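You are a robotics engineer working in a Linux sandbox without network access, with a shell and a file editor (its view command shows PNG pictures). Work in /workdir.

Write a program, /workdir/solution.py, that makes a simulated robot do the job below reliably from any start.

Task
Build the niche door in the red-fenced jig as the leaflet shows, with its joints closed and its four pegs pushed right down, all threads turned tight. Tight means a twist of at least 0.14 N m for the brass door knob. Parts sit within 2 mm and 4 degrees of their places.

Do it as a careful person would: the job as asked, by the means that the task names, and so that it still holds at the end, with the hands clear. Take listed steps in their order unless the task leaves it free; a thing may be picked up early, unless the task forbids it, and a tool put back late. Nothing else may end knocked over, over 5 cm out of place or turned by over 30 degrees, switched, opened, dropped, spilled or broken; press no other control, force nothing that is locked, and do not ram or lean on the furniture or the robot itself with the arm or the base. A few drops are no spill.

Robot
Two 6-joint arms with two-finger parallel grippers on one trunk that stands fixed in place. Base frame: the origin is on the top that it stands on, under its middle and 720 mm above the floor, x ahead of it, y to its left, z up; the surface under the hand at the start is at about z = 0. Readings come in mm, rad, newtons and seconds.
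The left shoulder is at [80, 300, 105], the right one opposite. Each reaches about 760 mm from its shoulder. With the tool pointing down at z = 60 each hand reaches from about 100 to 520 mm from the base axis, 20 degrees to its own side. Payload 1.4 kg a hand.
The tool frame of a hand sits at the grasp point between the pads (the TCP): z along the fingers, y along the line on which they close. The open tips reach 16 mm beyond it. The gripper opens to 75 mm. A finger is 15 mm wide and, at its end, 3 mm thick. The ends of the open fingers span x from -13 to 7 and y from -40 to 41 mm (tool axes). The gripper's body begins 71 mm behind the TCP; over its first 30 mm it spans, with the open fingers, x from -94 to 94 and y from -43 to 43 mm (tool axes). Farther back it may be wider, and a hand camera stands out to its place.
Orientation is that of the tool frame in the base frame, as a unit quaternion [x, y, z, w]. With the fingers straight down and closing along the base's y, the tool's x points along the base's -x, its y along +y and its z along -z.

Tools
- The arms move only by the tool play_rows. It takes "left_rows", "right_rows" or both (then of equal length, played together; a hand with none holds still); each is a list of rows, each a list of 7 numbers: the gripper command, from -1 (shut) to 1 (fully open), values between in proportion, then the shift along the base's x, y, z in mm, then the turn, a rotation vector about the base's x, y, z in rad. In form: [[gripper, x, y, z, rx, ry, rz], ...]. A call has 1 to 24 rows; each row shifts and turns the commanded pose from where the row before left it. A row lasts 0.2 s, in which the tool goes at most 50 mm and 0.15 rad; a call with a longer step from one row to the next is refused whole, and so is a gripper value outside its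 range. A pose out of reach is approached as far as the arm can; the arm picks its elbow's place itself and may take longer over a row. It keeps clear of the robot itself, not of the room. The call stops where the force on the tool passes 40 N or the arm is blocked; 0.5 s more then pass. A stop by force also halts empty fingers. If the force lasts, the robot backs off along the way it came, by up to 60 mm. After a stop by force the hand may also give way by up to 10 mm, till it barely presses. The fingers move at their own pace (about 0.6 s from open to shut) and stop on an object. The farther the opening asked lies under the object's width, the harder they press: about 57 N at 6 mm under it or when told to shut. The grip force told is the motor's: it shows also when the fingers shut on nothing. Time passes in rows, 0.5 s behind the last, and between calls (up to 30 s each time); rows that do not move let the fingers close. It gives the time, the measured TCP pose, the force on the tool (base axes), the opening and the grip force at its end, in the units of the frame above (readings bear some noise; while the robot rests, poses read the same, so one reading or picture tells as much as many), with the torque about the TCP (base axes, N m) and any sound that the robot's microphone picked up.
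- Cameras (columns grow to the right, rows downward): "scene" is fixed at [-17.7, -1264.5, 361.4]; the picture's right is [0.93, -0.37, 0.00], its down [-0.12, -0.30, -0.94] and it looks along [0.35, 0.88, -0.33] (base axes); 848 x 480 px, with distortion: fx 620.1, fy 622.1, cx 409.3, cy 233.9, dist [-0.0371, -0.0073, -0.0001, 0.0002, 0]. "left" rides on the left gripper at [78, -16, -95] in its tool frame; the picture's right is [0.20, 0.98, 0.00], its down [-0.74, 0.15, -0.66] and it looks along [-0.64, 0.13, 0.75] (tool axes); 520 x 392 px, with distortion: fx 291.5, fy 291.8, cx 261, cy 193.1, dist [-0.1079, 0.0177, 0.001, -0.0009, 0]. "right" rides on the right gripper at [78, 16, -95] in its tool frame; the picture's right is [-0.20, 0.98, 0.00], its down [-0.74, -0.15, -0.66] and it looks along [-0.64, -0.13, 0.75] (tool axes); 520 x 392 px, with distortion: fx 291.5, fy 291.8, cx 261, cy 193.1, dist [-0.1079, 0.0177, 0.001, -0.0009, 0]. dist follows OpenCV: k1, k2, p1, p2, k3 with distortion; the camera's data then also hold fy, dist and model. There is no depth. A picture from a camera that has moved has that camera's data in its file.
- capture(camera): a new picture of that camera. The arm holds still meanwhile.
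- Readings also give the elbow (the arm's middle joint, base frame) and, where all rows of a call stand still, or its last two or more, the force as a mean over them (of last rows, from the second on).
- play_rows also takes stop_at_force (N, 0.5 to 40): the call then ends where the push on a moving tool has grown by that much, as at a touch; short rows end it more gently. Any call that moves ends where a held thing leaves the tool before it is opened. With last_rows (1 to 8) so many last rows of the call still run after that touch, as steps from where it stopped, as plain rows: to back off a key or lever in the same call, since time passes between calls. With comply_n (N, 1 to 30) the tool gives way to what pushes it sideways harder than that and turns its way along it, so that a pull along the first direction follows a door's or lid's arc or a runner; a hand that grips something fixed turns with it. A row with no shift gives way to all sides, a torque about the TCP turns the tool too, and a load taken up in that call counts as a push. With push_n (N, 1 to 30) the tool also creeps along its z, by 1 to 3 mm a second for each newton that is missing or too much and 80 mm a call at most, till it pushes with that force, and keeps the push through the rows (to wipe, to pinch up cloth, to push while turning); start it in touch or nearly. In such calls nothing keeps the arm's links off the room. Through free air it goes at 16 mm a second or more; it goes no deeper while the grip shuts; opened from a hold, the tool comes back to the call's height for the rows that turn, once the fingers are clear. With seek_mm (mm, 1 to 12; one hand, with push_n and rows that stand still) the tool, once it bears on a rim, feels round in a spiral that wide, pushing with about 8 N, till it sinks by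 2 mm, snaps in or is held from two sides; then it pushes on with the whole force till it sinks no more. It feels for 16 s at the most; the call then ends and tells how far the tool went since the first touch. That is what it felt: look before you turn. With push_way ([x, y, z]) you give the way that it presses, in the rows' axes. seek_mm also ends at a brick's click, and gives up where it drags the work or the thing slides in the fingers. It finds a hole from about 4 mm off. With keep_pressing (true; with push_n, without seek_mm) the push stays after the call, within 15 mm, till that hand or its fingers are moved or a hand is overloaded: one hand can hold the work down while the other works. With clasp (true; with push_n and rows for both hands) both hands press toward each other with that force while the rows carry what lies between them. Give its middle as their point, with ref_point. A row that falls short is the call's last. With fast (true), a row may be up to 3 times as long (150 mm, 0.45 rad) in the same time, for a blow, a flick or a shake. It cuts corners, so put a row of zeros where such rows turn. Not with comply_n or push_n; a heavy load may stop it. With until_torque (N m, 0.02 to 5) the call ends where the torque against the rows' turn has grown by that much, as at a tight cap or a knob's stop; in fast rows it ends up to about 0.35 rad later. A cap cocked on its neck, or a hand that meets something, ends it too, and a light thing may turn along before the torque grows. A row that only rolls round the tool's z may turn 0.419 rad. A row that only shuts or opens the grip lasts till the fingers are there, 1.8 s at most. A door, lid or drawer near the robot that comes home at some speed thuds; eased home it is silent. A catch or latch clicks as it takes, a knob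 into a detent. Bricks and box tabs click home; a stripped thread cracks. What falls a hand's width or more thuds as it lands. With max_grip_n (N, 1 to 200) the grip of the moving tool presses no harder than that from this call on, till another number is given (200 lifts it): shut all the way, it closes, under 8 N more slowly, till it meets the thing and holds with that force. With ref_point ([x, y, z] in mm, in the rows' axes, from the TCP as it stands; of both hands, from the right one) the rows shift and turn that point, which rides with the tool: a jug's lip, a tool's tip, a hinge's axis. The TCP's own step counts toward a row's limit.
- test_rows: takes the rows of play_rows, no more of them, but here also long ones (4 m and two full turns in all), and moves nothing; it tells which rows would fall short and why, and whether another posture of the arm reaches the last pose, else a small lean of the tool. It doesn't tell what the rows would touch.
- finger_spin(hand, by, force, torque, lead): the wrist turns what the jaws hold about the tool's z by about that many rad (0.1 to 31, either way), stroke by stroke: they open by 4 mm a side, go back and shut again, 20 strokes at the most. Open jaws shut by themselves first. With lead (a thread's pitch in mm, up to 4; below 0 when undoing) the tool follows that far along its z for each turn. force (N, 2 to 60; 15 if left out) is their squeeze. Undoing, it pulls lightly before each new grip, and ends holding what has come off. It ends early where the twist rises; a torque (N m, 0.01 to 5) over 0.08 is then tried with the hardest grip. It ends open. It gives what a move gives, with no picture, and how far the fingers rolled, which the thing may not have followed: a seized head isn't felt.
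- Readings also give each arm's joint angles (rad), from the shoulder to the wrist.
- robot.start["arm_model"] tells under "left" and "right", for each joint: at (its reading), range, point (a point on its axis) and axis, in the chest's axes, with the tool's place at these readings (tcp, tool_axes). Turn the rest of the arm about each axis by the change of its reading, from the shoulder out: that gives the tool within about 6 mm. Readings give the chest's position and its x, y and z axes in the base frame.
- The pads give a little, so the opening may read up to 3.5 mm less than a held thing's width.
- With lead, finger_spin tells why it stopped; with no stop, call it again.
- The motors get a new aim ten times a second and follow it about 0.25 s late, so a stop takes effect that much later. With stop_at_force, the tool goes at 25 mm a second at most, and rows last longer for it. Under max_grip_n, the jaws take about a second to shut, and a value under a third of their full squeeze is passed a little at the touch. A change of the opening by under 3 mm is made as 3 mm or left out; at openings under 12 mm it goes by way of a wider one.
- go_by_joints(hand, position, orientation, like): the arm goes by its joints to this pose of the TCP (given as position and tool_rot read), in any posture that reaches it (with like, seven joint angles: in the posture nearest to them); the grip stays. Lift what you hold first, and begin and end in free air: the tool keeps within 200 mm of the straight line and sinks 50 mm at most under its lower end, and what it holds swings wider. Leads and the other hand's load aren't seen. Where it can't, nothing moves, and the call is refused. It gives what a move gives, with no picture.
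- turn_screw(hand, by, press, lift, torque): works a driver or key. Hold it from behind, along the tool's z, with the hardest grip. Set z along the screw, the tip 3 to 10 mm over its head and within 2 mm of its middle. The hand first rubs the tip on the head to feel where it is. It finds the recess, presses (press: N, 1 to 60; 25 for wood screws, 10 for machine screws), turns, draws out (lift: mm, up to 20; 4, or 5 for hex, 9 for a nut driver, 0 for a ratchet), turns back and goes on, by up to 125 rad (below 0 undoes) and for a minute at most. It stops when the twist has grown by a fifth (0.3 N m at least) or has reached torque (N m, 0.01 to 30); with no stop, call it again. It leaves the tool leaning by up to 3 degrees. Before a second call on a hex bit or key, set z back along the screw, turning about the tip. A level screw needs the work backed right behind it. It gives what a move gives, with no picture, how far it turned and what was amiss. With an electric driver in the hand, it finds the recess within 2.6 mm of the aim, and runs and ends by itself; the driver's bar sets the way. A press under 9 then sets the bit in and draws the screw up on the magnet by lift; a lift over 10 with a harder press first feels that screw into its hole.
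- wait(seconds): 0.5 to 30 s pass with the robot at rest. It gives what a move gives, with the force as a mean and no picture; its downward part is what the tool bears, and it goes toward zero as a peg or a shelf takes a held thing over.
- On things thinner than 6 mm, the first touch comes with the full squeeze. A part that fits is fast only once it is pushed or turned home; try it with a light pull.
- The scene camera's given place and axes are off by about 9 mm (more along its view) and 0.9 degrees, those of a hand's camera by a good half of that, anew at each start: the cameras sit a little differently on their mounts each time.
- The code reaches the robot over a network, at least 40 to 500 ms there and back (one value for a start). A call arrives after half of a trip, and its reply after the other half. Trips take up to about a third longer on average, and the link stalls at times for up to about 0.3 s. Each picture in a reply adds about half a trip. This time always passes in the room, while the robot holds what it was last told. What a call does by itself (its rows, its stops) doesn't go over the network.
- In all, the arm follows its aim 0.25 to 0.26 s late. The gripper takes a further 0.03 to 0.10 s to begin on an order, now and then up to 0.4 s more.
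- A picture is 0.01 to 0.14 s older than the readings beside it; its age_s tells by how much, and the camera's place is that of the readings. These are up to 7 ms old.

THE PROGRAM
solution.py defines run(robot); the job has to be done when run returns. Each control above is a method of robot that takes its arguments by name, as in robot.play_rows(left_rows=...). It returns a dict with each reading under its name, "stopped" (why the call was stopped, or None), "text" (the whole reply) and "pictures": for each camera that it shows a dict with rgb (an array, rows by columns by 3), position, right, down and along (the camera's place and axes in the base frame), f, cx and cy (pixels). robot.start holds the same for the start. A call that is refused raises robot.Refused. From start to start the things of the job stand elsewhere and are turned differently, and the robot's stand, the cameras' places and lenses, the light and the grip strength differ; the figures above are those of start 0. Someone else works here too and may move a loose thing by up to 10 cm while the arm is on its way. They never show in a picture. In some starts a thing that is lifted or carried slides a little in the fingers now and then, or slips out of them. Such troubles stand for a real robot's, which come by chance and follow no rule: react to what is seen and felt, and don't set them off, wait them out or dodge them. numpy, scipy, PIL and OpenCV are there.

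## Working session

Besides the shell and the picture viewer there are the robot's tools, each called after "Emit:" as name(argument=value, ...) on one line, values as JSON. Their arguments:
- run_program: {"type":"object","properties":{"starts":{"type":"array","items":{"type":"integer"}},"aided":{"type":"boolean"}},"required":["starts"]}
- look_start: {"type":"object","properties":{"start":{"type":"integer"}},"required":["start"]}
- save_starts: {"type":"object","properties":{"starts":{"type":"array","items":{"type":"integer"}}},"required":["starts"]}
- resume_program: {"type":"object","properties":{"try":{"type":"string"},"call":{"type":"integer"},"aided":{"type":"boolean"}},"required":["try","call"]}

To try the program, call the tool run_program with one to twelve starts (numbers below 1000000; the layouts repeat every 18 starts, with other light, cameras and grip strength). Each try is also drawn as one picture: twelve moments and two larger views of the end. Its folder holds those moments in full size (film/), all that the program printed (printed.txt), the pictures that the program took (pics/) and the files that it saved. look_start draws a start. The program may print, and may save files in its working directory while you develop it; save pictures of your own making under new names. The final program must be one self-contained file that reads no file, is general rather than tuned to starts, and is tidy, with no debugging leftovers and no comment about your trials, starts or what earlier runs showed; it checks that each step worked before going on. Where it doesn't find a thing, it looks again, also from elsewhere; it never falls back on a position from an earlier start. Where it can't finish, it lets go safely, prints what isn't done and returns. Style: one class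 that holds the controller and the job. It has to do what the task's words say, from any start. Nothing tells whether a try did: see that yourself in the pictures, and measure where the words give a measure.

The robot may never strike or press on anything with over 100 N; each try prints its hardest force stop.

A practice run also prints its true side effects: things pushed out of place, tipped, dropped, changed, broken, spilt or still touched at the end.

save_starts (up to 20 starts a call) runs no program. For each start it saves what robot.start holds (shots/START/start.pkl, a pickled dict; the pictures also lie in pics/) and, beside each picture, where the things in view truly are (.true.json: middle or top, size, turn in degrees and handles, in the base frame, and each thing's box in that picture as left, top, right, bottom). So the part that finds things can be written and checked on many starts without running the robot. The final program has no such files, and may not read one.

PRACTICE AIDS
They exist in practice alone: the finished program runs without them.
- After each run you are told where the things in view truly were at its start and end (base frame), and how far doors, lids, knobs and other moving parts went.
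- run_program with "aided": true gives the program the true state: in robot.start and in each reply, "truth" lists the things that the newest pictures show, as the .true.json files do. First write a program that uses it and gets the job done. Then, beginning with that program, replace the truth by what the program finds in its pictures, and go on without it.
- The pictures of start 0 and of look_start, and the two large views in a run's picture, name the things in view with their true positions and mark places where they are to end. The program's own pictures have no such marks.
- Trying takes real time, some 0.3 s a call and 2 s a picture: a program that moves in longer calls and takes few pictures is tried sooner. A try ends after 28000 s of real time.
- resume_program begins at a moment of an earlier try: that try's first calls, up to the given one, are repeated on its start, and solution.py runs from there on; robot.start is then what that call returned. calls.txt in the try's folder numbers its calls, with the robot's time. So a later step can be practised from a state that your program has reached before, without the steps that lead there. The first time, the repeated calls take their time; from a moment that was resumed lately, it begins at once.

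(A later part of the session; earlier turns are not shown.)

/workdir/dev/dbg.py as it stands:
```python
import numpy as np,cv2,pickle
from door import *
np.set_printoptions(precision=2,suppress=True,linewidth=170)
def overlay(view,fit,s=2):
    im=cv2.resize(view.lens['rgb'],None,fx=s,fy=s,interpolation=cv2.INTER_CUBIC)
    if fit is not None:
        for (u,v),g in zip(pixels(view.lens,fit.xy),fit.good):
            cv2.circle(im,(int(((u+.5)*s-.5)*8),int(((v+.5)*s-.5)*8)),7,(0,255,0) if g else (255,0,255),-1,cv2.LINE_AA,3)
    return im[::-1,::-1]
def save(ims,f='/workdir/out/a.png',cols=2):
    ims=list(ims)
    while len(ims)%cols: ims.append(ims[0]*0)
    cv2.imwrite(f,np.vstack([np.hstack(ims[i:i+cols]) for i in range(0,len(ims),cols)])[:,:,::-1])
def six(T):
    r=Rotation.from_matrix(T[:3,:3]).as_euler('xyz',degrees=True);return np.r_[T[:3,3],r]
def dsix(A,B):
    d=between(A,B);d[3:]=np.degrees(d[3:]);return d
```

```bash
cd /workdir/dev; cat p5_search.py p9_run.py
```

```text
    # ---- finding things

    def revisit(self, view):
        """Puts the estimate back to the moment of a view and marks the pixels that known things leave open.

        Unexplained pixels show no known thing; vacant ones may also show the bare wood or the fence.
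        """
        self.take_reading(view.hand, view.reading)
        view.camera = self.where(self.arms[view.hand].camera)
        masks = {(PLATE,): view.free.copy(), (PLATE, FENCE, PINE, OAK, BEAD): view.free.copy()}
        for body in self.known():
            for solid in body.shape.solids:
                points = carry(self.where(body), solid.corners)
                points = np.linspace(points[:, None], points[None], 7 if len(points) < 13 else 2).reshape(-1, 3)
                uv = project(view.lens, view.camera, points)
                uv = uv[uv[:, 0] != UNSEEN].round().astype(np.int32)
                for spared, mask in masks.items():
                    if len(uv) and solid.material not in spared:
                        cv2.fillConvexPoly(mask, cv2.convexHull(uv), 0)
        view.unexplained, view.vacant = (cv2.erode(mask, np.ones((5, 5))) for mask in masks.values())

    def fit_jig(self, view, guess=None):
        """The fit of the jig with its stile to a view, or None if there is no fair one."""
        self.take_reading(view.hand, view.reading)
        if not any(arm.anchored for arm in self.arms.values()):
            self.assume(self.jig, guess, np.zeros(6))
            self.assume(self.grooved, guess @ flat(0, 0, PLATE_TOP, 180), RESTING)
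            self.loosen_together([self.jig, self.grooved], spread((15, 15, 0), (0, 0, 4)))
        fit = self.fit(view, [self.jig, self.grooved], 3, guess)
        return fit if fit and fit.shares.min() > 0.6 and fit.counts.min() > 60 and fit.surprise < 60 else None

    def anchor(self, arm, views):
        """Ties an arm to the jig by the three views that fit best, each in its turn, as clutter misleads some."""
        guesses = []
        for view in views:
            self.revisit(view)
            view.unexplained = view.free
            guesses += footprint_guesses(view, "jig", np.zeros(MAP_SIZE))
        options = [(guess.view, guess.poses[0]) for guess in sorted(guesses, key=lambda guess: -guess.score)[:7]]
        while options and arm.anchored < 3:
            supports = [fit.support if (fit := self.fit_jig(*option)) else 0 for option in options]
            fit = self.fit_jig(*options.pop(np.argmax(supports)))
            if not fit or fit.support < 0:
                break
            self.accept(fit)
            arm.anchored, options = arm.anchored + 1, [(view, None) for view, _ in options]
        if not any(arm.anchored for arm in self.arms.values()):
            self.jig.T = self.grooved.T = None

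    def witnesses(self, views, kind, T):
        """The few views that show a thing at T best."""
        points = carry(T, SHAPES[kind].points[::4])
        shown = [sample(view.free, project(view.lens, view.camera, points[None])).mean() for view in views]
        worth = [share / size(view.camera[:3, 3] - T[:3, 3]) ** 2 for share, view in zip(shown, views)]
        return [views[k] for k in np.argsort(worth)[::-1][:4] if shown[k] > 0.3 and worth[k] > 0.3 * max(worth)]

    def weigh(self, kind, T, origin, witnesses):
        """Fits a guess to the view that it came from, and finds how well the witnesses bear it out."""
        body, fits = self.trial, []
        body.kind, body.shape = kind, SHAPES[kind]
        self.assume(body, T, doubt_of(kind, T, 25 if kind == "leaflet" else 8))
        self.take_reading(origin.hand, origin.reading)
        fit = self.fit(origin, [body], starts=8)
        if fit and fit.shares[0] > 0.6:
            self.assume(body, fit.poses[1], doubt_of(kind, T, 2.5))
            for view in witnesses:
                self.take_reading(view.hand, view.reading)
                fits.append(self.fit(view, [body], starts=2))
        fits, T, body.T = [fit for fit in fits if fit], body.T, None
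        share = fits and np.average([fit.shares[0] for fit in fits], weights=[fit.counts[0] for fit in fits])
        credible = fits and share > 0.6
        return Record(kind=kind, T=T, support=sum(fit.support for fit in fits) if credible else -np.inf, share=share, n=len(fits))

    def missing(self, kinds):
        return [body for body in self.bodies if body.kind in kinds and body.T is None and body is not self.trial]

    def occupied(self, kind, point):
        """Whether a known part is at this point; pegs and the knob may sit within a board."""
        return any((solid.faces[:, :3] @ spot(inv(self.where(body)), point) + solid.faces[:, 3]).max() < 4
                   for body in self.known() if body is not self.jig and (kind not in ROUND or body.kind in ROUND)
                   for solid in body.shape.solids)

    def seats(self, part):
        """The poses close to where a round part was lost at which it would sit, more or less deep, in a seat."""
        places = [self.door(step.place) @ step.place for step in self.steps if step.parts[0].kind == part.kind]
        return [moved(T, lift * UP) for T in places if part.kind in ROUND and size((T - part.last)[:2, 3]) < 60
                for lift in (0, 5, 10)]

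    def discover(self, views, kinds):
        """Finds in the views what is missing of these kinds of things, which may be taken for each other."""
        guesses, heights = [], self.heights(margin=0)
        for view in views if self.missing(kinds) else []:
            self.revisit(view)
            for kind in kinds:
                guesses += (blob_guesses if kind in ROUND else footprint_guesses)(view, kind, heights)
        for part in self.missing(kinds):
            if part.last is not None:
                guesses.append(fallen_guess(views, part, heights, self.random))
                guesses[-1].poses += self.seats(part)
        guesses.sort(key=lambda guess: -guess.score)
        for _ in range(25):
            guesses = [guess for guess in guesses if guess.view is None or not self.occupied(guess.kind, guess.centre)]
            if not guesses or not self.missing(kinds):
                break
            first = guesses[0]
            reach = (70, 20, 99) if first.kind in BOARDS else 5 if first.kind in ROUND else (40, 150, 99)
            near = [g for g in guesses if (np.abs((g.centre - first.centre) @ first.poses[0][:3, :3]) < reach).all()]
            rivals = [g for kind in kinds for g in [g for g in near if g.kind == kind][:4 // len(kinds)]]
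            guesses = [guess for guess in guesses if not among(guess, rivals)]
            witnesses = self.witnesses(views, first.kind, first.poses[0])
            best = max((self.weigh(g.kind, T, g.view or [*witnesses, *views][0], witnesses) for g in rivals for T in g.poses),
                       key=lambda trial: trial.support)
            self.debug_guess(first, best)
            if best.support > 0 and self.missing([best.kind]) and not self.occupied(best.kind, spot(best.T, 10 * UP)):
                body = self.missing([best.kind])[0]
                self.assume(body, best.T, doubt_of(best.kind, best.T, 3))
                for view in witnesses:
                    self.study(view, starts=2)

    def debug_guess(self, guess, best):
        pass

    def examine(self, views):
        """Finds in the views what is still missing."""
        for hand, arm in self.arms.items():
            if not arm.anchored:
                self.anchor(arm, [view for view in views if view.hand == hand])
        views = [view for view in views if self.arms[view.hand].anchored]
        for view in views:
            self.revisit(view)
        for view in sorted(views, key=lambda view: size(view.camera[:2, 3] - self.jig.T[:2, 3])):
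            self.study(view, starts=3)
        for kinds in (["leaflet"], BOARDS, ROUND):
            self.discover(views, kinds)
        for hand in HANDS:
            self.take_reading(hand, self.reading)

    def vantages(self, rings, shift=0):
        return [(hand, flat(*self.arms[hand].base, side * (bearing + shift)) @ pointing(radius, 0, height, 0, pitch))
                for hand, side in zip(HANDS, (1, -1)) for radius, height, pitch, bearings in rings for bearing in bearings]

    def viewpoints(self, point, distance):
        """A few easy tool poses from which a hand camera sees a point from different sides, clear of the fingers."""
        yaw, pitch = combinations(np.arange(0, 360, 30), [0, 10, 20, 30, 40])
        tools = pointing(*point, yaw, pitch) @ pose(distance * np.array([0.37, 0, -0.93]) - [78, 0, -94])
        heights = np.maximum(self.heights(margin=20), 40) + 15
        costs = np.array([self.effort(hand, tools, 0, heights) + pitch / 25
                          + size(tools[:, :3, 3] - self.tool(hand)[:3, 3]) / 400 for hand in HANDS])
        for _ in range(3):
            hand, choice = np.unravel_index(costs.argmin(), costs.shape)
            if np.isfinite(costs[hand, choice]):
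                yield HANDS[hand], tools[choice]
            costs[:, np.abs(wrap(yaw - yaw[choice])) < 50] = np.inf

    def look_from(self, hand, T):
        self.take_turn(hand)
        self.arms[hand].grip = SHUT
        self.travel(hand, T)
        return self.capture(hand)

    def tour(self, vantages):
        self.examine([self.look_from(hand, T) for hand, T in vantages])

    def survey(self):
        """Calibrates the cameras and looks round until the jig and all parts are found."""
        for hand in HANDS:
            self.calibrate_mount(hand, self.robot.start["pictures"][hand])
        for rings, shift in ((RINGS[:2], 0), (RINGS[2:], 0), (RINGS, -15)):
            self.tour(self.vantages(rings, shift))
            if not self.missing(SHAPES) and all(arm.anchored for arm in self.arms.values()):
                break
        if self.missing(["jig", *WIDTHS]):
            raise RuntimeError("not found: " + ", ".join(body.kind for body in self.missing(SHAPES)))
        self.table_span = [extreme(body.T[1, 3] for body in self.known()) for extreme in (min, max)]

    def search(self, part):
        """Finds a part anew, looking first around where it was."""
        last = part.last = self.where(part)
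        rounds = [list(self.viewpoints(last[:3, 3] * [1, 1, 0], 300))]
        for shift in (0, -15):
            vantages = self.vantages(RINGS, shift)
            order = np.argsort([size(spot(T, (-130, 0, 0))[:2] - last[:2, 3]) for _, T in vantages])
            rounds += [[vantages[k] for k in sorted(batch)] for batch in np.split(order, [4, 12])]
        part.T = part.holder = None
        try:
            for vantages in rounds[:2 if part.fitted else None]:
                self.tour(vantages)
                if part.T is not None:
                    return
            if not part.fitted:
                raise RuntimeError(f"the {part.kind} shows nowhere")
        finally:
            if part.T is None:
                self.assume(part, last, RESTING)

    # ---- the job as a whole

    def leaflet_steps(self):
        """The steps in their order, each with the parts to choose from, the place in the door and the work."""
        steps = [(f"rail {k + 1}", self.rails, flat(102.5 * side, -97.5, 0, 90 * side), self.slide_rail)
                 for k, side in enumerate((1, -1))]
        steps += [(f"slat {k + 1}", self.slats, flat(0, -45 - 50 * k), self.slide_board) for k in range(3)]
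        steps += [("studded stile", [self.studded], STILE_PLACES["studded stile"], self.slide_board)]
        steps += [(f"peg {k + 1}", self.pegs, flat(x, y, 2), self.drive_peg)
                  for k, (y, x) in enumerate(zip(*combinations([-6.5, -188.5], [103, -103])))]
        steps += [("knob", [self.knob], flat(0, -195, 19), self.screw_knob),
                  ("door against the back fence", [self.grooved], STILE_PLACES["grooved stile"], self.square_up)]
        return [Record(name=name, parts=parts, place=place, work=work, part=None, tries=0)
                for name, parts, place, work in steps]

    def square_up(self, *_):
        """Pushes the door back into the jig, in which the knob's twist has shifted it."""
        self.push_home(self.studded, STILE_PLACES["studded stile"], aside=40)
        return self.grooved

    def seated(self, part, place):
        miss = self.offset(part, place)
        if part.kind in ROUND:
            return size(miss[:2]) < 4 and miss[2] < 1.8
        gap = 1.5 if part.kind in STILE_PLACES else 3.5
        return abs(miss[0]) < 2.5 and -gap < miss[1] < 4 and abs(miss[2]) < 3 and abs(miss[5]) < np.radians(2.5)

    def come_apart(self, step):
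        """Whether a finished step has to be done again. A slat that is short is pushed home by the next board."""
        short = step.part.kind == "rail" and not self.studded.fitted and self.offset(step.part, step.place)[1] < -4
        return short or self.begun([step.part], step.place) is None

    def recover(self, place):
        """Frees the hands after a mishap: what they hold is left in its seat or set aside, what they lost is looked for."""
        for hand, arm in self.arms.items():
            part, arm.aim, lost = self.held(hand), None, self.dropped(hand)
            if lost:
                self.assume(part, self.where(part), RESTING)
            elif part and self.begun([part], place) is None:
                self.rise(hand, 25)
                self.set_aside(hand, part)
            elif part and part.kind in ROUND:
                self.release(hand, part, place)
            elif part:
                self.let_go(hand, part, self.door() @ place, 7)
            if self.tool(hand)[2, 3] < 85:
                self.rise(hand, 95 - self.tool(hand)[2, 3])
            if lost:
                self.unsettle(None, 2)
                self.search(part)

    def attempt(self, step):
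        """Does a step, and marks what the pictures then show to be done and undone."""
        self.recover(step.place)
        part = step.work([part for part in step.parts if not part.fitted], step.place)
        self.inspect(part)
        self.debug(part.kind, self.offset(part, step.place), self.seated(part, step.place))
        for other in self.steps:
            if other.part and self.come_apart(other):
                self.debug("apart " + other.name, self.offset(other.part, other.place))
                other.part.fitted, other.part = False, None
        if self.seated(part, step.place):
            step.part, part.fitted = part, True

    def build(self):
        while step := next((step for step in self.steps if step.part is None), None):
            if step.tries == 6 or self.reading["clock"] > 6000:
                raise RuntimeError(f"the step '{step.name}' keeps failing")
            self.checkpoint(step)
            step.tries += 1
            try:
                self.attempt(step)
            except self.troubles as trouble:
                self.tell(f"Trying again: {trouble}.")

    def withdraw(self):
        """Puts down whatever is still held and gets both hands clear of the work."""
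        place = next((step.place for step in self.steps if step.part is None), np.eye(4))
        for action, argument in [(self.recover, place)] + [(self.park, hand) for hand in HANDS]:
            try:
                action(argument)
            except self.troubles as trouble:
                print(f"While withdrawing: {trouble}.")

    def run(self):
        try:
            self.survey()
            self.build()
        except self.troubles as trouble:
            print(f"Giving up: {trouble}.")
        self.withdraw()
        undone = [step.name for step in self.steps if step.part is None]
        print("Not done: " + ", ".join(undone) + "." if undone else "The door is built.")


def run(robot):
    DoorBuilder(robot).run()
```

```bash
cd /workdir/dev; cat p6_handling.py p8_pegs.py
```

```text
    # ---- choosing grips

    def grips(self, part):
        """Tool poses in the part's frame with their costs, and the part's turns that leave it looking the same."""
        if part.kind in ROUND:
            offset, yaw, pitch, roll = combinations([0], [0], [0, 8, 16, 24, 32, 40, 47, -10, -20], [0])
            ways = flat(yaw=np.arange(0, 360, 15))
        else:
            offset, yaw, pitch, roll = combinations(np.array([0, 0.4, -0.4, 0.8, -0.8]) * GRIP_SPANS[part.kind], [0, 180],
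                                                    [0, 10, 20, 28, 35, -12], [0, 9, -9])
            ways = np.eye(4)[None]
        poses = about(0, roll) @ grip_poses(offset, yaw, pitch, TIP_HEIGHTS[part.kind])
        poses[:, 1:3, 3] += np.c_[roll / 6, np.abs(roll) / 3]
        if part.kind in ROUND:
            # A lying part is taken near its top at a slant, so that the opposite slant stands it up; or just to move it.
            top, height = (11, 0.8) if part.kind == "peg" else (1, 5)
            lying = grip_poses([top, top, 0, 0, 0], [180, 0, 0, 0, 0], np.array([40, -40, 0, 15, 30]), height)
            poses = np.vstack([poses, inv(ATTITUDES[part.kind][1]) @ lying])
            offset, roll, pitch = np.r_[offset, np.zeros(5)], np.r_[roll, np.zeros(5)], np.r_[pitch, -50, 50, 90, 105, 120]
        if part.kind == "peg":
            ways = np.vstack([ways, pose((0, 0, 36)) @ about(1, 180) @ ways])
        return Record(poses=poses, pitch=pitch, roll=roll, ways=ways,
                      costs=np.abs(pitch) / 25 + np.abs(offset) / 40 + 0.3 * (pitch < 0))

    def effort(self, hand, tools, opening, heights):
        """How awkward these tool poses are for an arm; infinite where it cannot work there."""
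        arm = self.arms[hand]
        room = np.minimum(leeway(arm, tools), leeway(arm, moved(tools, 35 * UP)))
        cost = np.where(room > 0.05, 0.2 / np.clip(room, 0.05, 0.4) - 0.2, np.inf)
        cost += np.maximum(170 - size((tools[..., :3, 3] - arm.base)[..., :2]), 0) / 15
        possible = np.isfinite(cost)
        if possible.any():
            free = self.clearance(hand, tools[possible], opening, heights) > -1
            cost[possible] += np.where(free, 0, np.inf)
        return cost

    def resting_places(self, part):
        """Level places on the table or the jig's plate: poses by position and yaw, and which of them are free."""
        low, high = np.clip(self.table_span, -470, 470)
        x, y, yaw = (v.reshape(-1, 12) for v in
                     combinations(np.arange(170, 460, 45), np.arange(low, high, 45), np.arange(0, 360, 30)))
        places = flat(x, y, 0, yaw)
        if part.kind in ROUND:
            places = np.vstack([places, places @ ATTITUDES[part.kind][1]])
        under = height_at(self.heights(part, margin=16), carry(places, part.shape.points[::3]))
        level = under.max(-1)
        places[..., 2, 3] += level
        free = (level - under.min(-1) < 0.5) & (level < PLATE_TOP + 1)
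        return places[free.any(1)], free[free.any(1)]

    def plan(self, parts, goals, upright=False):
        """The next carry: one of the parts to one of the goals, or else to a place where it can be taken anew.

        Each goal is a list of poses that the part must be brought to in one grip.
        """
        direct, indirect = [], []
        for part in parts:
            grips, heights, width = self.grips(part), self.heights(part), WIDTHS[part.kind]
            takes = part.T @ grips.ways[:, None] @ grips.poses
            starts, ends = {}, {}
            for hand in HANDS:
                start = self.effort(hand, takes, width + GRIP_ROOM, heights) + np.abs(grips.roll) / 4
                end = self.effort(hand, goals[:, :, None] @ grips.poses, width + 6, heights).max(1) + 1.5 * grips.costs
                end[:, upright & (grips.pitch != 0) | (grips.roll != 0)] = np.inf
                end += 1.5 * ((goals[:, None, -1] @ grips.poses)[..., 1, 0] > 0.7) * (part.kind == "rail")
                starts[hand], ends[hand] = start, end
                grip = np.argmin(start.min(0) + end.min(0))
                way, goal = start[:, grip].argmin(), end[:, grip].argmin()
                direct.append(Record(cost=start[way, grip] + end[goal, grip], part=part, hand=hand, goal=goal,
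                                     way=grips.ways[way], hold=grips.poses[grip], rest=None))
            indirect.append((part, grips, heights, starts, ends))
        plans = direct
        if min(plan.cost for plan in direct) > REGRIP_COST:
            plans = direct + [plan for options in indirect for plan in self.stop_overs(goals, *options)]
        best = min(plans, key=lambda plan: plan.cost)
        return best if np.isfinite(best.cost) else None

    def stop_overs(self, goals, part, grips, heights, starts, ends):
        """For each hand, the best carry to a resting place: one that allows the last carry, or else lies nearer."""
        places, free = self.resting_places(part)
        if not len(places) or not any(np.isfinite(end.min()) for end in ends.values()):
            return
        there = {hand: self.effort(hand, places[:, :, None] @ grips.poses, WIDTHS[part.kind] + GRIP_ROOM, heights)
                 + np.where(free, 0, np.inf)[..., None] for hand in HANDS}
        onward = np.min([(there[hand] + ends[hand].min(0)).min(-1) for hand in HANDS], axis=0)
        if part.kind in ROUND:
            standing = places[..., 2, 2] > 0.5
            slanted = np.min([there[hand][..., np.abs(grips.pitch) == 50].min(-1, initial=np.inf) for hand in HANDS], axis=0)
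            onward = np.where(standing, onward.min(1, keepdims=True), np.minimum(onward, slanted + 2 * REGRIP_COST))
        goal = goals[:, 0, :2, 3].mean(0)
        distance = size(places[..., :2, 3] - goal)
        nearer = np.where(distance < size(part.T[:2, 3] - goal) - 60, 30 + distance / 50, np.inf)
        onward = np.minimum(onward, nearer) + distance / 400
        for hand in HANDS:
            cost = there[hand] + starts[hand].min(0) + np.minimum(grips.costs, 2.5) / 2 + onward[..., None]
            place, yaw, grip = np.unravel_index(cost.argmin(), cost.shape)
            way = starts[hand][:, grip].argmin()
            yield Record(cost=cost[place, yaw, grip] + REGRIP_COST - 1, part=part, hand=hand, goal=None,
                         way=grips.ways[way], hold=grips.poses[grip], rest=places[place, yaw])

    # ---- taking and putting down

    def fetch(self, parts, goals, upright=False, lift=20):
        """Gets one of the parts into a grip that suits one of the goals; gives the plan that did it."""
        for _ in range(8):
            plan = self.plan(parts, goals, upright)
            if plan is None and lift and parts[0].kind in BOARDS:
                self.drag(parts)
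                continue
            if plan is None or plan.rest is not None and not lift:
                break
            if plan.part.kind in ROUND:
                plan.part.T, plan.way = plan.part.T @ plan.way, np.eye(4)
            if self.take(plan.hand, plan.part, plan.way @ plan.hold):
                self.rise(plan.hand, lift)
                if plan.rest is None:
                    return plan
                self.put_down(plan.hand, plan.part, plan.rest)
        raise RuntimeError(f"no {parts[0].kind} could be taken")

    def drag(self, parts):
        """Draws a board that no grip suits toward an arm and into the open, with the shut fingertips on one of its ends."""
        options = []
        steps = carry(flat(yaw=np.arange(0, 360, 30)), [(55, 0, 0)])[:, 0]
        for part in parts:
            outline = carry(part.T, part.shape.points[::3])
            swept = outline + steps[:, None, None] * np.array([0.3, 0.6, 1.1])[:, None, None]
            blocked = (height_at(self.heights(part, margin=2), swept) > part.T[2, 3] + 1).any((1, 2))
            crowded = (height_at(self.heights(part, margin=26), outline + steps[:, None]) > part.T[2, 3] + 1).mean(1)
            for tip in carry(part.T, DRAG_SPOTS[part.kind] * np.array([[1, 1, 1], [-1, 1, 1]])):
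                for hand, arm in self.arms.items():
                    out = tip - arm.base
                    pitch = np.arange(0, 48, 6)
                    tools = pose(tip) @ grip_poses(0, np.degrees(np.arctan2(out[1], out[0])), pitch, 0)
                    cost = self.effort(hand, tools, 0, self.heights(part)) + pitch / 30
                    gain = 10 * crowded + np.abs(size(out + steps) - 350) / 40 + np.where(blocked, np.inf, 0)
                    options.append((cost.min() + gain.min(), part, hand, tools[cost.argmin()], steps[gain.argmin()]))
        cost, part, hand, tool, step = min(options, key=lambda option: option[0])
        if not np.isfinite(cost):
            raise RuntimeError(f"no {part.kind} can be reached")
        self.take_turn(hand)
        self.arms[hand].grip = SHUT
        self.travel(hand, moved(tool, 25 * UP))
        tool = inv(part.T) @ tool
        if self.sight(hand, part):
            tool = part.T @ tool
            self.settle(hand, moved(tool, 4 * UP), within=2.0)
            for share in np.linspace(0, 1, 5):
                self.press(hand, moved(tool, share * step), force=-4 * UP + 2 * share * unit(step), stride=4.0)
            went = between(tool, self.tool(hand))[:3] * [1, 1, 0]
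            self.press(hand, self.tool(hand))
            self.rise(hand, 50)
            lever = tool[:3, 3] - part.T[:3, 3]
            turn = np.cross(lever, went)[2] / (lever[:2] @ lever[:2] + GRIP_SPANS[part.kind] ** 2 / 2)
            self.assume(part, moved(part.T, np.r_[went - np.cross(turn * UP, lever), turn * UP]), spread((8, 8, 0.1), (0.05, 0.05, 6)))
            self.debug("dragged", np.r_[went, 0, 0, turn])
            self.sight(hand, part)

    def sight(self, hand, part):
        """Looks for a part where it is expected, and around there; tells whether it has kept its place."""
        before = part.T
        self.loosen(part.slot, spread((3, 3, 0), (0, 0, 0 if part.kind in ROUND else 2)))
        if not self.look(hand, part, starts=4):
            self.search(part)
            return False
        return size(between(before, part.T)[:3]) < 12

    def take(self, hand, part, grip):
        """Grips a part; False if that has to be planned anew."""
        width = WIDTHS[part.kind]
        self.take_turn(hand)
        self.arms[hand].grip = (width + GRIP_ROOM) / 37.5 - 1
        self.travel(hand, moved(part.T @ grip, 35 * UP))
        if not self.sight(hand, part):
            return False
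        self.settle(hand, moved(part.T @ grip, 30 * UP), within=2.0)
        self.glide(hand, moved(part.T @ grip, 4 * UP), stride=10.0)
        if not (self.look(hand, part) and self.settle(hand, part.T @ grip)):
            self.rise(hand, 35)
            return False
        lying = inv(self.tool(hand)) @ part.T
        self.set_opening(hand, 0)
        if abs(self.arms[hand].opening - width + 1) > 3.5:
            self.set_opening(hand, width + GRIP_ROOM)
            self.rise(hand, 35)
            return False
        lying[1, 3] -= spot(lying, spot(inv(lying), (0, 0, 9)) * [part.kind in BOARDS, 0, 1])[1]
        self.assume(part, lying, spread((1.5, 0.3, 1.5), (0.7 if part.kind in ROUND else 0.3, 1.5, 0.5)), hand)
        return True

    def rise(self, hand, height):
        self.glide(hand, moved(self.tool(hand), height * UP), stride=12.0)

    def tool_for(self, part, T):
        """The tool pose that puts a held part at T."""
        return T @ inv(part.T)

    def check_hold(self, hand, part):
        """Measures how a held part lies in the fingers, where it may have slid; False if it should show and does not."""
        view, T = self.capture(hand), self.where(part)
        if len(visible_edges(view, self.where(self.arms[hand].camera), part.shape, T, [(part.shape, T)])[0]) < 12:
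            self.study(view)
            return True
        for scale, starts in ((1, 4), (4, 16)):
            self.loosen(part.slot, spread((1.5 * scale, 0.1, 1.5 * scale), (0.1, 1.5 * scale, 0.1)))
            if among(part, self.study(view, starts)):
                return True
        return False

    def let_go(self, hand, part, rest, room=GRIP_ROOM):
        """Opens the fingers from a part that rests as at the given pose, wherever it has got to on that level."""
        rest = moved(rest, between(rest, self.where(part)) * [1, 1, 0, 0, 0, 1])
        self.assume(part, rest, doubt_of(part.kind, rest, 2))
        self.set_opening(hand, WIDTHS[part.kind] + room)

    def put_down(self, hand, part, T):
        self.travel(hand, self.tool_for(part, moved(T, 15 * UP)))
        self.check_hold(hand, part)
        self.settle(hand, self.tool_for(part, moved(T, 4 * UP)), within=1.2)
        for push in (1, 2, 3.5):
            self.press(hand, self.tool_for(part, T), force=-push * UP, stride=3.0)
            if self.where(part)[2, 3] < T[2, 3] + 0.3:
                break
        self.let_go(hand, part, T)
        self.rise(hand, 35)
        self.look(hand, part)


    def set_aside(self, hand, part):
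        """Puts a held part down at a free place close by."""
        places, free = self.resting_places(part)
        places = places[free]
        cost = self.effort(hand, places @ inv(part.T), WIDTHS[part.kind] + GRIP_ROOM, self.heights())
        cost += size(places[:, :2, 3] - self.tool(hand)[:2, 3]) / 100 + 5 * (places[:, 2, 2] < 0.5)
        self.put_down(hand, part, places[cost.argmin()])

    # ---- pegs and knob

    def enter(self, parts, place, rim, swing=0):
        """Gets one of the round parts into a hole or onto the stud, which begins rim mm over its place.

        The grip can then swing by so many degrees. Gives the slide that leads down to the place.
        """
        turns, stuck = place @ flat(yaw=np.arange(0, 360, 15)), self.begun(parts, place)
        goals = self.door(place) @ np.stack([moved(turns, (rim + 7) * UP), turns @ flat(yaw=swing / 2), turns @ flat(yaw=swing)], 1)
        plan = self.fetch([stuck], goals, swing != 0, lift=0) if stuck else self.fetch(parts, goals, swing != 0)
        hand, part, place = plan.hand, plan.part, turns[plan.goal]
        if stuck:
            place = flat(*place[:3, 3], heading(inv(self.door(place)) @ self.where(part)))
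        else:
            self.travel(hand, self.tool_for(part, self.door(place) @ moved(place, (rim + 19) * UP)))
            if not self.check_hold(hand, part):
                raise RuntimeError(f"the {part.kind} does not show in the fingers")
            for _ in range(2):
                if not self.settle(hand, self.tool_for(part, self.door(place) @ moved(place, (rim + 7) * UP)), within=0.7):
                    raise RuntimeError(f"the {part.kind} does not get to its seat")
                self.look(hand)
            self.debug("hover", self.offset(part, place), True)
        home = place @ inv(part.T)
        slide = Record(hand=hand, part=part, door=self.door(place), home=home, pivot=home[:3, 3])
        if not stuck and not self.sink(slide, rim, rim / 2 + 1):
            raise RuntimeError(f"the {part.kind} does not find its seat")
        return slide

    def sink(self, slide, rim, goal, aim=np.zeros(3)):
        """Lowers a part lightly from the rim to the goal, rubbing it to and fro where it stays; tells if it got there."""
        self.settle(slide.hand, slide.door @ pose(aim + (rim + 2) * UP) @ slide.home, within=0.8)
        self.lean(slide, aim + (rim - 2.5) * UP, (0, 0, 0), stride=3.0)
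        centre = aim
        for stroke in range(14):
            before = self.progress(slide)
            self.lean(slide, before * [1, 1, 0] + (before[2] - 3 * (before[2] < rim - 4)) * UP, (0, 0, -2.5), stride=3.0)
            depth, astray = self.progress(slide)[2], size(self.progress(slide)[:2]) > 6
            if depth < goal or astray or depth > rim + 5:
                return depth < goal and not astray
            if depth < rim - 4:
                centre = self.progress(slide) * [1, 1, 0]
            if depth > before[2] - 1.5:
                way = spot(flat(yaw=stroke * 67.5), (1, 0, 0))
                for side, reach in ((1, 1), (-1, 1), (1, 0)):
                    self.lean(slide, centre + side * way * reach + depth * UP,
                              side * way * (0.8 + reach * (0.6 + stroke / 14)) - 2.5 * UP, stride=3.0)
                    if self.progress(slide)[2] < depth - 2:
                        break
        return False

    def release(self, hand, part, place):
        """Lets go of a round part that sits in its hole or on the stud."""
        self.press(hand, self.tool(hand))
        T = inv(self.door(place)) @ self.where(part)
        T = self.door(place) @ flat(*place[:2, 3], T[2, 3], heading(T))
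        self.attach(part, T, self.stile_at(place), spread((0.3, 0.3, 1.2), 0.05))
        self.set_opening(hand, WIDTHS[part.kind] + 14)

    def drive_peg(self, pegs, place):
        slide = self.enter(pegs, place, 17)
        for push in (5, 10, 16, 22):
            self.lean(slide, self.progress(slide) * [1, 1, 0], (0, 0, -push), stride=3.0)
            if push > 5 and self.progress(slide)[2] < 0:
                break
        self.debug("depth", np.r_[self.progress(slide), 0, 0, 0], True)
        self.lean(slide, self.progress(slide), (0, 0, -1))
        self.release(slide.hand, slide.part, place)
        self.rise(slide.hand, 25)
        self.confirm(slide.hand, slide.part)
        return slide.part

    def swing(self, hand, hold, step, room):
        """Tool poses that turn a grip in steps about the knob's axis, while the joints keep some room."""
        T = self.where(self.knob)
        tools = flat(*T[:3, 3], heading(T) + step * np.arange(25)) @ hold
        return tools[:1 + np.argmin(np.r_[leeway(self.arms[hand], tools[1:]) > room, False])]

    def regrip_knob(self, hand, place, force):
        knob, hold = self.knob, self.grips(self.knob).poses[0]
        self.release(hand, knob, place)
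        back = self.swing(hand, hold, 10, 0.15)
        self.glide(hand, *back)
        knob.T = back[-1] @ inv(hold)
        if not self.review(hand, knob):
            raise RuntimeError("the knob does not show on its stud")
        self.settle(hand, knob.T @ hold)
        lying = inv(self.tool(hand)) @ knob.T
        self.set_opening(hand, 0, force)
        lying[1, 3] = 0
        self.assume(knob, lying, spread(0.5, 0.3), hand)

    def turn_knob(self, hand, step, pieces, twists, limit):
        """Turns the knob clockwise until the twist is up by a limit on its usual run; tells whether it came to that."""
        path = self.swing(hand, inv(self.knob.T), -step, 0.1)
        for piece in np.array_split(path, min(pieces, len(path))):
            self.press(hand, *piece, force=-1.5 * UP)
            twists.append(self.arms[hand].torque[2])
            if twists[-1] > min(np.median(twists), 0.15) + limit:
                return True
        return False

    def screw_knob(self, knobs, place):
        """Runs the knob down in a grip that slips before the thread could strip, then tightens it by its twist."""
        hand, twists = self.enter(knobs, place, 11, swing=-120).hand, [0.0] * 3
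        self.set_opening(hand, 0, TURNING_GRIP)
        for _ in range(20):
            if self.turn_knob(hand, 10, 6, twists, TIGHT / 2):
                self.regrip_knob(hand, place, 200)
                if self.turn_knob(hand, 1.2, 25, twists, TIGHT):
                    self.tell("tight", np.array(twists[-6:]), "idle %.2f" % np.median(twists), "strokes", _)
                    self.release(hand, self.knob, place)
                    self.rise(hand, 30)
                    self.confirm(hand, self.knob)
                    return self.knob
            self.debug("stroke %s" % np.array(twists[-6:]), self.offset(self.knob, place), True)
            self.regrip_knob(hand, place, TURNING_GRIP)
        raise RuntimeError("the knob does not tighten")
```

```bash
cd /workdir/dev; cat p7_job.py; cat devbot.py
```

```text
    # ---- sliding the boards together

    def stile_at(self, place):
        """The stile that a place is reckoned from: a peg or the knob goes by the one that it sits in."""
        return self.studded if place[2, 3] > 0 and place[1, 3] < -100 else self.grooved

    def door(self, place=np.eye(4)):
        """The door's frame as seen from a place: on the plate under the grooved stile's middle, with the jig's axes."""
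        stile = self.stile_at(place)
        return stile.T @ inv(STILE_PLACES[stile.kind])

    def offset(self, part, place):
        """How far a part is from its place: shift in the door's axes, then turn."""
        door = self.jig.T @ flat(z=PLATE_TOP) if part is self.grooved else self.door(place)
        return between(place, inv(door) @ self.where(part))

    def begun(self, parts, place):
        """The part, if any, that lies at a place or on its way into it."""
        for part in parts:
            miss = self.offset(part, place)
            if part.kind in ROUND:
                if size(miss[:2]) < 5 and miss[2] < (13 if part.kind == "peg" else 9) and self.where(part)[2, 2] > 0.9:
                    return part
            elif abs(miss[0]) < 15 and mouth_of(part, place) - 8 < miss[1] < 25 and abs(miss[2]) < 4 and abs(miss[5]) < 0.4:
                return part
        return None

    def guided(self, board, place):
        """Whether a board is so far in, with both of its corners, that a push will bring it home."""
        miss = self.offset(board, place)
        enough = min(mouth_of(board, place) + 40, -PUSHED[board.kind] - 8)
        return self.begun([board], place) is board and miss[1] - 80 * abs(miss[5]) > enough and abs(miss[5]) < 0.07

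    def unsettle(self, part, mm):
        """Allows for the door's parts, and one that is being added, having been shifted by about so many mm."""
        touched = [body for body in self.known()
                   if (body.fitted or body is part or body is self.grooved) and not body.holder]
        self.loosen_together(touched, spread((0.5, 1.5 * mm, 0), (0, 0, 0.2)))
        for body in touched:
            self.loosen(body.slot, spread(0.15, 0) if body.kind in ROUND else spread((0.5, mm, 0), (0, 0, 0.4)))
        return touched

    def review(self, hand, part):
        """Looks at the door after it was touched; tells whether the part shows."""
        self.unsettle(part, 1)
        return self.look(hand, part, starts=4)

    def confirm(self, hand, part):
        """Finds where a part lies that was just let go: from here, from higher up, or else by a search."""
        if not self.review(hand, part):
            self.rise(hand, 30)
            self.loosen(part.slot, spread((3, 4, 3 * (part.kind in ROUND)), (0, 0, 3)))
            if not self.look(hand, part, starts=12):
                self.search(part)

    def inspect(self, part):
        """Looks at the door from above, then at each part that has not shown, and searches for it if need be."""
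        closed = self.begun([self.studded], STILE_PLACES["studded stile"])
        unseen = [body for body in self.unsettle(part, 3) if not (closed and body.kind in ("rail", "slat"))]
        vantages, target = islice(self.viewpoints(spot(self.door(), (0, -100, 19)), 280), 1), None
        while unseen:
            for hand, T in vantages:
                shown = self.study(self.look_from(hand, T), starts=8)
                unseen = [body for body in unseen if not (among(body, shown) and self.pinned(body))]
                if not among(target, unseen):
                    break
            if among(target, unseen):
                self.search(unseen.pop(0))
            if unseen:
                target = unseen[0]
                vantages = self.viewpoints(spot(target.T, 19 * UP), 250)

    def pinned(self, body):
        """Whether the pictures have fixed how far a part is slid into the jig."""
        return self.covariance[body.slot[1], body.slot[1]] < self.covariance[self.jig.slot[1], self.jig.slot[1]] + 5

    def lay_down(self, parts, place, short, aside=0.0):
        """Lays one of the parts on the plate before its mouth, in a grip that reaches to short mm before its place.

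        A part that is stuck on its way is drawn back instead. Gives the slide that starts there, with a light grip,
        so that the part lies flat.
        """
        stuck, start = self.begun(parts, place), np.array([aside, mouth_of(parts[0], place) - 11, 0])
        goals = self.door() @ pose([[start, (0, -short, 0)]]) @ place
        plan = self.fetch([stuck], goals, lift=0) if stuck else self.fetch(parts, goals)
        hand, part = plan.hand, plan.part
        if not stuck:
            self.travel(hand, self.tool_for(part, self.door() @ pose(start + 14 * UP) @ place))
            if not self.check_hold(hand, part):
                raise RuntimeError(f"the {part.kind} does not show in the fingers")
            self.settle(hand, self.tool_for(part, self.door() @ pose(start + 10 * UP) @ place), within=1.2)
            self.look(hand)
        slide = Record(hand=hand, part=part, door=self.door(), home=place @ inv(part.T), place=place, pivot=spot(place, 10 * UP))
        if stuck:
            for y in np.linspace(self.progress(slide)[1], start[1], 6)[1:]:
                self.lean(slide, (0, y, 0), (0, -1.5, -1))
        else:
            self.settle(hand, slide.door @ pose(start + 3 * UP) @ slide.home)
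        self.lean(slide, start, (0, 0, -2))
        self.set_opening(hand, 0, LIGHT_GRIP)
        slide.opening = self.arms[hand].opening
        return slide

    def progress(self, slide):
        """Where the slide's pivot, which rides with the tool, is from its end, in the door's axes."""
        return spot(inv(slide.door) @ self.tool(slide.hand) @ inv(slide.home), slide.pivot) - slide.pivot

    def lean(self, slide, offset, force, yaw=0.0, stride=6.0):
        """Sends the pivot to an offset from the slide's end, pressing with a force; both are in the door's axes."""
        self.press(slide.hand, slide.door @ flat(*(slide.pivot + offset), yaw) @ pose(-slide.pivot) @ slide.home,
                   force=slide.door[:3, :3] @ force, stride=stride)
        self.debug(f"  lean {np.round(offset, 1)} {np.round(force, 1)} {yaw}", np.r_[self.progress(slide), between(slide.home, inv(slide.door) @ self.tool(slide.hand))[3:]], True)

    def twisted(self, slide):
        """Whether the board has caught and turned in the light grip, which pries the fingers apart."""
        return self.arms[slide.hand].opening > slide.opening + 1.2

    def advance(self, slide, goal, sideways=0.0, aside=0.0):
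        """Slides on in short pushes; tells whether the part got to the goal."""
        push = 1.5
        while push < 6 and not self.twisted(slide):
            before = self.progress(slide)[1]
            self.lean(slide, (aside, min(before + 16, goal), 0), (sideways, push, -2))
            if self.progress(slide)[1] > goal - 2:
                return True
            push += 2 * (self.progress(slide)[1] < before + 3)
        return False

    def creep(self, slide, goal, sideways, yaw):
        """Slides on in steps too light to twist a part that catches; tells whether it got to the goal."""
        stalls = 0
        while self.progress(slide)[1] < goal - 1.5:
            if stalls == 3 or self.twisted(slide):
                return False
            before = self.progress(slide)[1]
            self.lean(slide, (0.6 * sideways, min(before + 4, goal), 0), (sideways, 1 + 0.75 * stalls, -2), yaw, stride=2.0)
            stalls = stalls + 1 if self.progress(slide)[1] < before + 1.5 else 0
        return True

    def thread_in(self, slide, mouth):
        """Works a slat into the rails' grooves: askew with one corner, then, moved over to that side, with the other.

        It does not push on while it moves over, or it would drag the loose rail along that it has come up against.
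        """
        for sideways in (2.0, 2.5, 3.0, -2.0, -2.5, -3.0, 3.5, -3.5):
            skew = 4 * np.sign(sideways)
            if abs(sideways) in (2, 3.5):
                self.lean(slide, (0, mouth - 9, 0), (0, -1, -2), skew / 2)
            self.lean(slide, (-0.5 * sideways, mouth - 4, 0), (-0.8 * sideways, -0.5, -2), skew)
            self.creep(slide, mouth + 3.5, -0.6 * sideways, skew)
            self.lean(slide, (0.6 * sideways, min(self.progress(slide)[1], mouth + 3), 0), (sideways, -0.3, -2), 0.75 * skew)
            if self.creep(slide, mouth + 17, 0.8 * sideways, skew / 4):
                return True
        return False

    def feel_on(self, slide, mouth):
        """Works the studded stile onto the rails' tenons, sweeping it sideways along their ends."""
        for sweep in (1.5, -1.5, 2.0, -2.0, 2.5, -2.5, 3.0, -3.0):
            self.lean(slide, (0, mouth - 8, 0), (-sweep / 2, 0, -2), -np.sign(sweep))
            if self.creep(slide, mouth + 14, -0.7 * sweep, -np.sign(sweep)) or self.creep(slide, mouth + 14, sweep, 0):
                return True
        return False

    def leave(self, slide, room):
        """Lets go of the board where it is, which may be short of where the fingers have got to."""
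        self.lean(slide, self.progress(slide) * [1, 1, 0], (0, 0, 0))
        self.let_go(slide.hand, slide.part, slide.door @ slide.place, room)
        beyond = max(self.offset(slide.part, slide.place)[1], 0)
        self.assume(slide.part, moved(slide.part.T, -beyond * slide.door[:3, 1]), spread((1.5, 2 + beyond, 0.1), (0.05, 0.05, 1.5)))

    def slide_rail(self, rails, place):
        """Leads the tenon into the stile's groove, along it to the mortise, and home."""
        rail, out = self.begun(rails, place), np.sign(place[0, 3])
        if rail is None or not self.guided(rail, place):
            slide = self.lay_down(rails, place, 0, -3.5 * out)
            self.advance(slide, -27, aside=-2.5 * out)
            for sideways in (3, 4.5, 6):
                here = self.progress(slide)[1]
                self.lean(slide, (0, here, 0), (sideways * out, 0, -2), yaw=-sideways * out / 1.5)
                self.lean(slide, (0, here + 4, 0), (sideways * out / 2, 3, -2), yaw=-sideways * out / 3)
                self.advance(slide, 0, sideways=out)
                if self.progress(slide)[1] > -18:
                    self.lean(slide, (0, 0, 0), (2 * out, 5, -2))
                    break
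            self.leave(slide, 12)
            # The inner finger nudges the rail against the fence, which leaves the most room for the slats.
            rail, here = slide.part, self.progress(slide)[1]
            self.lean(slide, (0, here, 3), (0, 0, 0))
            self.lean(slide, (7 * out, here, 3), (2 * out, 0, 0))
            self.lean(slide, (out, here, 3), (0, 0, 0))
            self.glide(slide.hand, slide.door @ pose((out, here, 45)) @ slide.home, stride=10.0)
            self.confirm(slide.hand, rail)
            self.debug("left at", self.offset(rail, place), True)
        if self.guided(rail, place) and self.offset(rail, place)[1] < -1.5:
            self.push_home(rail, place)
        return rail

    def slide_board(self, boards, place):
        """Slides a slat or the studded stile in as far as the leading finger has room, and pushes it home."""
        board, short = self.begun(boards, place), PUSHED[boards[0].kind]
        if board is None or not self.guided(board, place):
            slide = self.lay_down(boards, place, short)
            if (self.thread_in if slide.part.kind == "slat" else self.feel_on)(slide, mouth_of(slide.part, place)):
                self.advance(slide, -short)
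            self.leave(slide, 7)
            self.glide(slide.hand, slide.door @ pose(self.progress(slide) * [1, 1, 0] + 35 * UP) @ slide.home, stride=10.0)
            board = slide.part
            self.confirm(slide.hand, board)
            self.debug("left at", self.offset(board, place), True)
        if self.guided(board, place):
            self.push_home(board, place)
        return board

    def stance(self, points, yaws, heights):
        """The hand and the tool's axes that bring the shut fingertips most easily to all of these points."""
        yaw, pitch = combinations(yaws, [0, 10, 20, 28, 35])
        axes = grip_poses(0, yaw, pitch, 0)
        tools = pose(points)[:, None] @ axes
        costs = np.array([self.effort(hand, tools, 0, heights).max(0) + pitch / 15 for hand in HANDS])
        if not np.isfinite(costs.min()):
            raise RuntimeError("a place on the door cannot be reached")
        hand, choice = np.unravel_index(costs.argmin(), costs.shape)
        return HANDS[hand], axes[choice]

    def push_home(self, part, place, aside=0.0):
        """Pushes a part toward the back fence with the shut fingertips, harder as long as it is short of its place."""
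        door, gap = self.door(), self.offset(part, place)[1]
        tip = np.array([place[0, 3] + aside, carry(place, part.shape.points)[:, 1].min() - 3.5, 3])
        hand, axes = self.stance(carry(door, [tip + [0, gap - 8, 0], tip - [0, 4, 0]]),
                                 heading(door) + np.array([0, 180]), self.heights(part))
        home = inv(door) @ pose(spot(door, tip)) @ axes
        slide = Record(hand=hand, door=door, home=home, pivot=home[:3, 3])
        self.take_turn(hand)
        self.arms[hand].grip = SHUT
        self.travel(hand, door @ pose((0, gap - 9, 18)) @ slide.home)
        self.look(hand)
        self.settle(hand, door @ pose((0, gap - 9, 0)) @ slide.home, within=1.5)
        for force in (1.5, 4, 10, 17, 25):
            while True:
                before = self.progress(slide)[1]
                self.lean(slide, (0, min(before + 16, 0), 0), (0, force, 0))
                if not before + 3 < self.progress(slide)[1] < -3:
                    break
            if force >= 10 and self.progress(slide)[1] > 0:
                break
        reached = min(self.progress(slide)[1], 0)
        self.lean(slide, (0, reached - 6, 0), (0, 0, 0))
        self.glide(hand, door @ pose((0, reached - 8, 50)) @ slide.home)
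        self.assume(part, door @ pose((0, reached, 0)) @ place, spread((1, 3, 0.1), (0.05, 0.05, 1)))
        slack = self.offset(self.grooved, STILE_PLACES[self.grooved.kind])[1]
        for body in self.unsettle(part, abs(slack) / 3):
            body.T = moved(body.T, -slack * door[:3, 1])
        self.confirm(hand, part)
        self.debug("pushed to", self.offset(part, place), True)

    def debug(self, what, step, quiet=False):
        (self.say if quiet else self.tell)(what, np.r_[step[:3], np.degrees(step[3:])].round(1))
"""dev subclass: logging, overlays, checkpoints, truth-based finding"""
import sys,os,time,json,traceback,copy
from dbg import *
import door
class Budget(Exception): pass
class Proxy:
    first,budget=0,1300
    def __init__(s,robot,bot=None): s.r=robot;s.n=0;s.log=open('log.txt','a',buffering=1);s.truth={};s.t0=time.time()
    def __getattr__(s,name):
        f=getattr(s.r,name)
        if name in('start','Refused'): return f
        def call(**k):
            if s.n-s.first>s.budget or time.time()-s.t0>3300: raise Budget('call budget')
            r=f(**k);s.n+=1
            o={a:b for a,b in k.items() if not a.endswith('_rows')};h=k.get('hand') or k.get('camera') or('left' if 'left_rows' in k else 'right')
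            if name=='play_rows':
                R=np.array(k[h+'_rows']);d=R[:,1:].sum(0);d[3:]*=57.3
                s.log.write(f"#{s.n} t{r['clock']:.1f} {h[0]} n{len(R)} g{R[-1,0]:.2f} d{d} {o or ''} -> {np.array(r[h+'_position'])} F{np.array(r[h+'_ft_force'])} w{r[h+'_grip_width']} {r['stopped'] or ''}\n")
            elif name!='capture': s.log.write(f"#{s.n} {name} {o} {r['text'][:600]}\n")
            s.last=r
            if name!='capture': pickle.dump((s.n,name,k,{a:b for a,b in r.items() if a not in('pictures','truth')}),open('calls.pkl','ab'))
            if r.get('truth'): s.lasttruth=r['truth'];pickle.dump((s.n,r['truth']),open('truths.pkl','ab'))
            return r
        return call
def truth_pose(t):
    k=t['name'];c=t['centre'];z=t['foot_top_z'][0]
    if 'leaflet' in k: return flat(c[0],c[1],0,t['yaw']+90)@pose((-96,0,0))
    return flat(c[0],c[1],z,t['yaw']+(0 if 'rail' in k or 'peg' in k or 'knob' in k else 90)+(180 if 'stile' in k and 0 else 0))
class Dev(DoorBuilder):
    def __init__(s,robot):
        super().__init__(Proxy(robot));s.np=0;pickle.dump({k:({h:v[h] for h in HANDS} if k=='pictures' else v) for k,v in robot.start.items()},open('start.pkl','wb'))
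    def say(s,*a): s.robot.log.write(' '.join(map(str,a))+'\n')
    def tell(s,*a): s.say(*a);print(*a)
    def accept(s,fit): super().accept(fit);s.lastfit=fit
    def fit(s,view,bodies,starts=1,guess=None):
        f=super().fit(view,bodies,starts,guess);s.tried=f
        if f is not None and (f.shares.min()<.5): s.say('      weak',[(b.kind,int(c),round(float(x),2)) for b,c,x in zip(f.bodies,f.counts,f.shares) if x<.5])
        return f
    def capture(s,hand):
        v=super().capture(hand);s.np+=1;v.n=s.robot.n
        pickle.dump((hand,v.lens,{k:x for k,x in v.reading.items() if k.startswith(hand)}),open(f'v{v.n:03d}.pkl','wb'));return v
    def study(s,view,starts=1):
        if not hasattr(view,'n'): view.n=0
        s.lastfit=s.tried=None;s.take_reading(view.hand,view.reading);T0=s.tool(view.hand);out=super().study(view,starts);f=s.lastfit or s.tried
        n=getattr(view,'n',0);cv2.imwrite(f'o{n:03d}.jpg',overlay(view,f,1.5)[:,:,::-1])
        if s.lastfit: pickle.dump((f.poses,[b.kind for b in f.bodies],f.shares,view.free>0,[(b.kind,s.where(b)) for b in s.known() if not any(b is x for x in f.bodies)]),open(f'f{n:03d}.pkl','wb'))
        s.say(f'#{n} look',view.hand[0],'dtool',dsix(T0,s.tool(view.hand)),[(b.kind[:4],int(c),round(float(x),2)) for b,c,x in zip(f.bodies,f.counts,f.shares)] if s.lastfit else 'NOFIT')
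        return out
    def rel(s,body): return six(inv(s.jig.T)@s.where(body))
    def plan(s,*a,**k):
        t=time.time();p=super().plan(*a,**k)
        if p: s.say('plan',p.part.kind,six(p.part.T)[[0,1,2,5]],p.hand,'cost',round(p.cost,1),'goal',p.goal,'rest',None if p.rest is None else six(p.rest)[[0,1,2,5]],'take',six(p.way@p.hold@about(1,180)),round(time.time()-t,1),'s')
        return p
    def checkpoint(s,step):
        name=step.name.replace(' ','').replace('dooragainstthebackfence','end')+('_%d'%step.tries if step.tries else '')
        d={k:v for k,v in s.__dict__.items() if k not in('robot','lastfit','tried','steps','troubles','survey')};d['state']=[(t.part,t.tries) for t in s.steps];pickle.dump((s.robot.n,d),open(f'cp_{name}.pkl','wb'));s.say('checkpoint',name,'call',s.robot.n)
    @classmethod
    def resume(cls,robot,path):
        s=cls.__new__(cls);n,d=pickle.load(open(path,'rb'));s.__dict__.update(d);s.robot=Proxy(robot);s.robot.n=s.robot.first=n
        for b in s.bodies:
            if b.kind in SHAPES: b.shape=SHAPES[b.kind]
            b.last=getattr(b,'last',None)
        for a in s.arms.values(): a.aim=None
        s.troubles=(RuntimeError,robot.Refused);s.steps=s.leaflet_steps()
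        if 'state' in d:
            for t,(p,k) in zip(s.steps,d['state']): t.part,t.tries=p,k
        else:
            s.grooved.fitted=False
            for t in s.steps:
                if t.name in d['done']: t.part=min([p for p in t.parts if p.fitted],key=lambda p:size(s.offset(p,t.place)[:2]))
        s.survey=lambda:None
        s.note({**robot.start,'stopped':None});return s
    def search(s,part):
        s.tell('search',part.kind,six(s.where(part))[:3].round());super().search(part);s.tell('found',six(part.T).round())
    def check_hold(s,hand,part):
        T=part.T;r=super().check_hold(hand,part);d=dsix(T,part.T)
        (s.tell if not r or size(d[:3])>3 or size(d[3:])>3 else s.say)('hold',part.kind,r,d.round(1));return r
class Clumsy(Dev):
    '''drops what it carries: plan = {kind: number of drops}'''
    drops={};slip=False;rng=np.random.default_rng(int(time.time()));bias=.75
    def travel(s,hand,target):
        p=s.held(hand);s.slip=bool(p) and s.drops.get(p.kind,0)>0 and getattr(p,'n',0)<s.each
        try: super().travel(hand,target)
        finally: s.slip=False
    each=1
    def play(s,hand,steps,**o):
        if not s.slip or len(steps)<7: return super().play(hand,steps,**o)
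        s.slip=False;p=s.held(hand);s.drops[p.kind]-=1;p.n=getattr(p,'n',0)+1
        at=carry(inv(s.door()),s.where(p)[:3,3]+np.cumsum(np.array(steps)[:,:3],0));ks=np.arange(3,len(steps)-1)
        over=[k for k in ks if abs(at[k-1,0])<135 and -230<at[k-1,1]<50]
        k=s.rng.choice(over if over and s.rng.random()<s.bias else ks);first=max(k-20,0)
        if first: super().play(hand,steps[:first])
        g=min(1,(WIDTHS[p.kind]+14)/37.5-1);rows=[[-1,*map(float,x)] for x in steps[first:k]]+[[g,*map(float,x)] for x in steps[k:k+2]]+[[-1,0,0,0,0,0,0]]*4
        s.note(s.robot.play_rows(**{hand+'_rows':rows}));s.arms[hand].aim=None
        t=[t for t in getattr(s.robot,'lasttruth',[]) if p.kind.split()[0] in t['name']];t=min(t,key=lambda t:size(np.array(t['centre'][:2])-s.where(p)[:2,3])) if t else None
        raise RuntimeError(f"DROP {p.kind} w{s.arms[hand].opening} "+(f"{t['centre']} yaw {t['yaw']} tilt {t['tilt']}" if t else ''))
def start_number(): return int(os.getcwd().split('start')[-1].split('_')[0])
```

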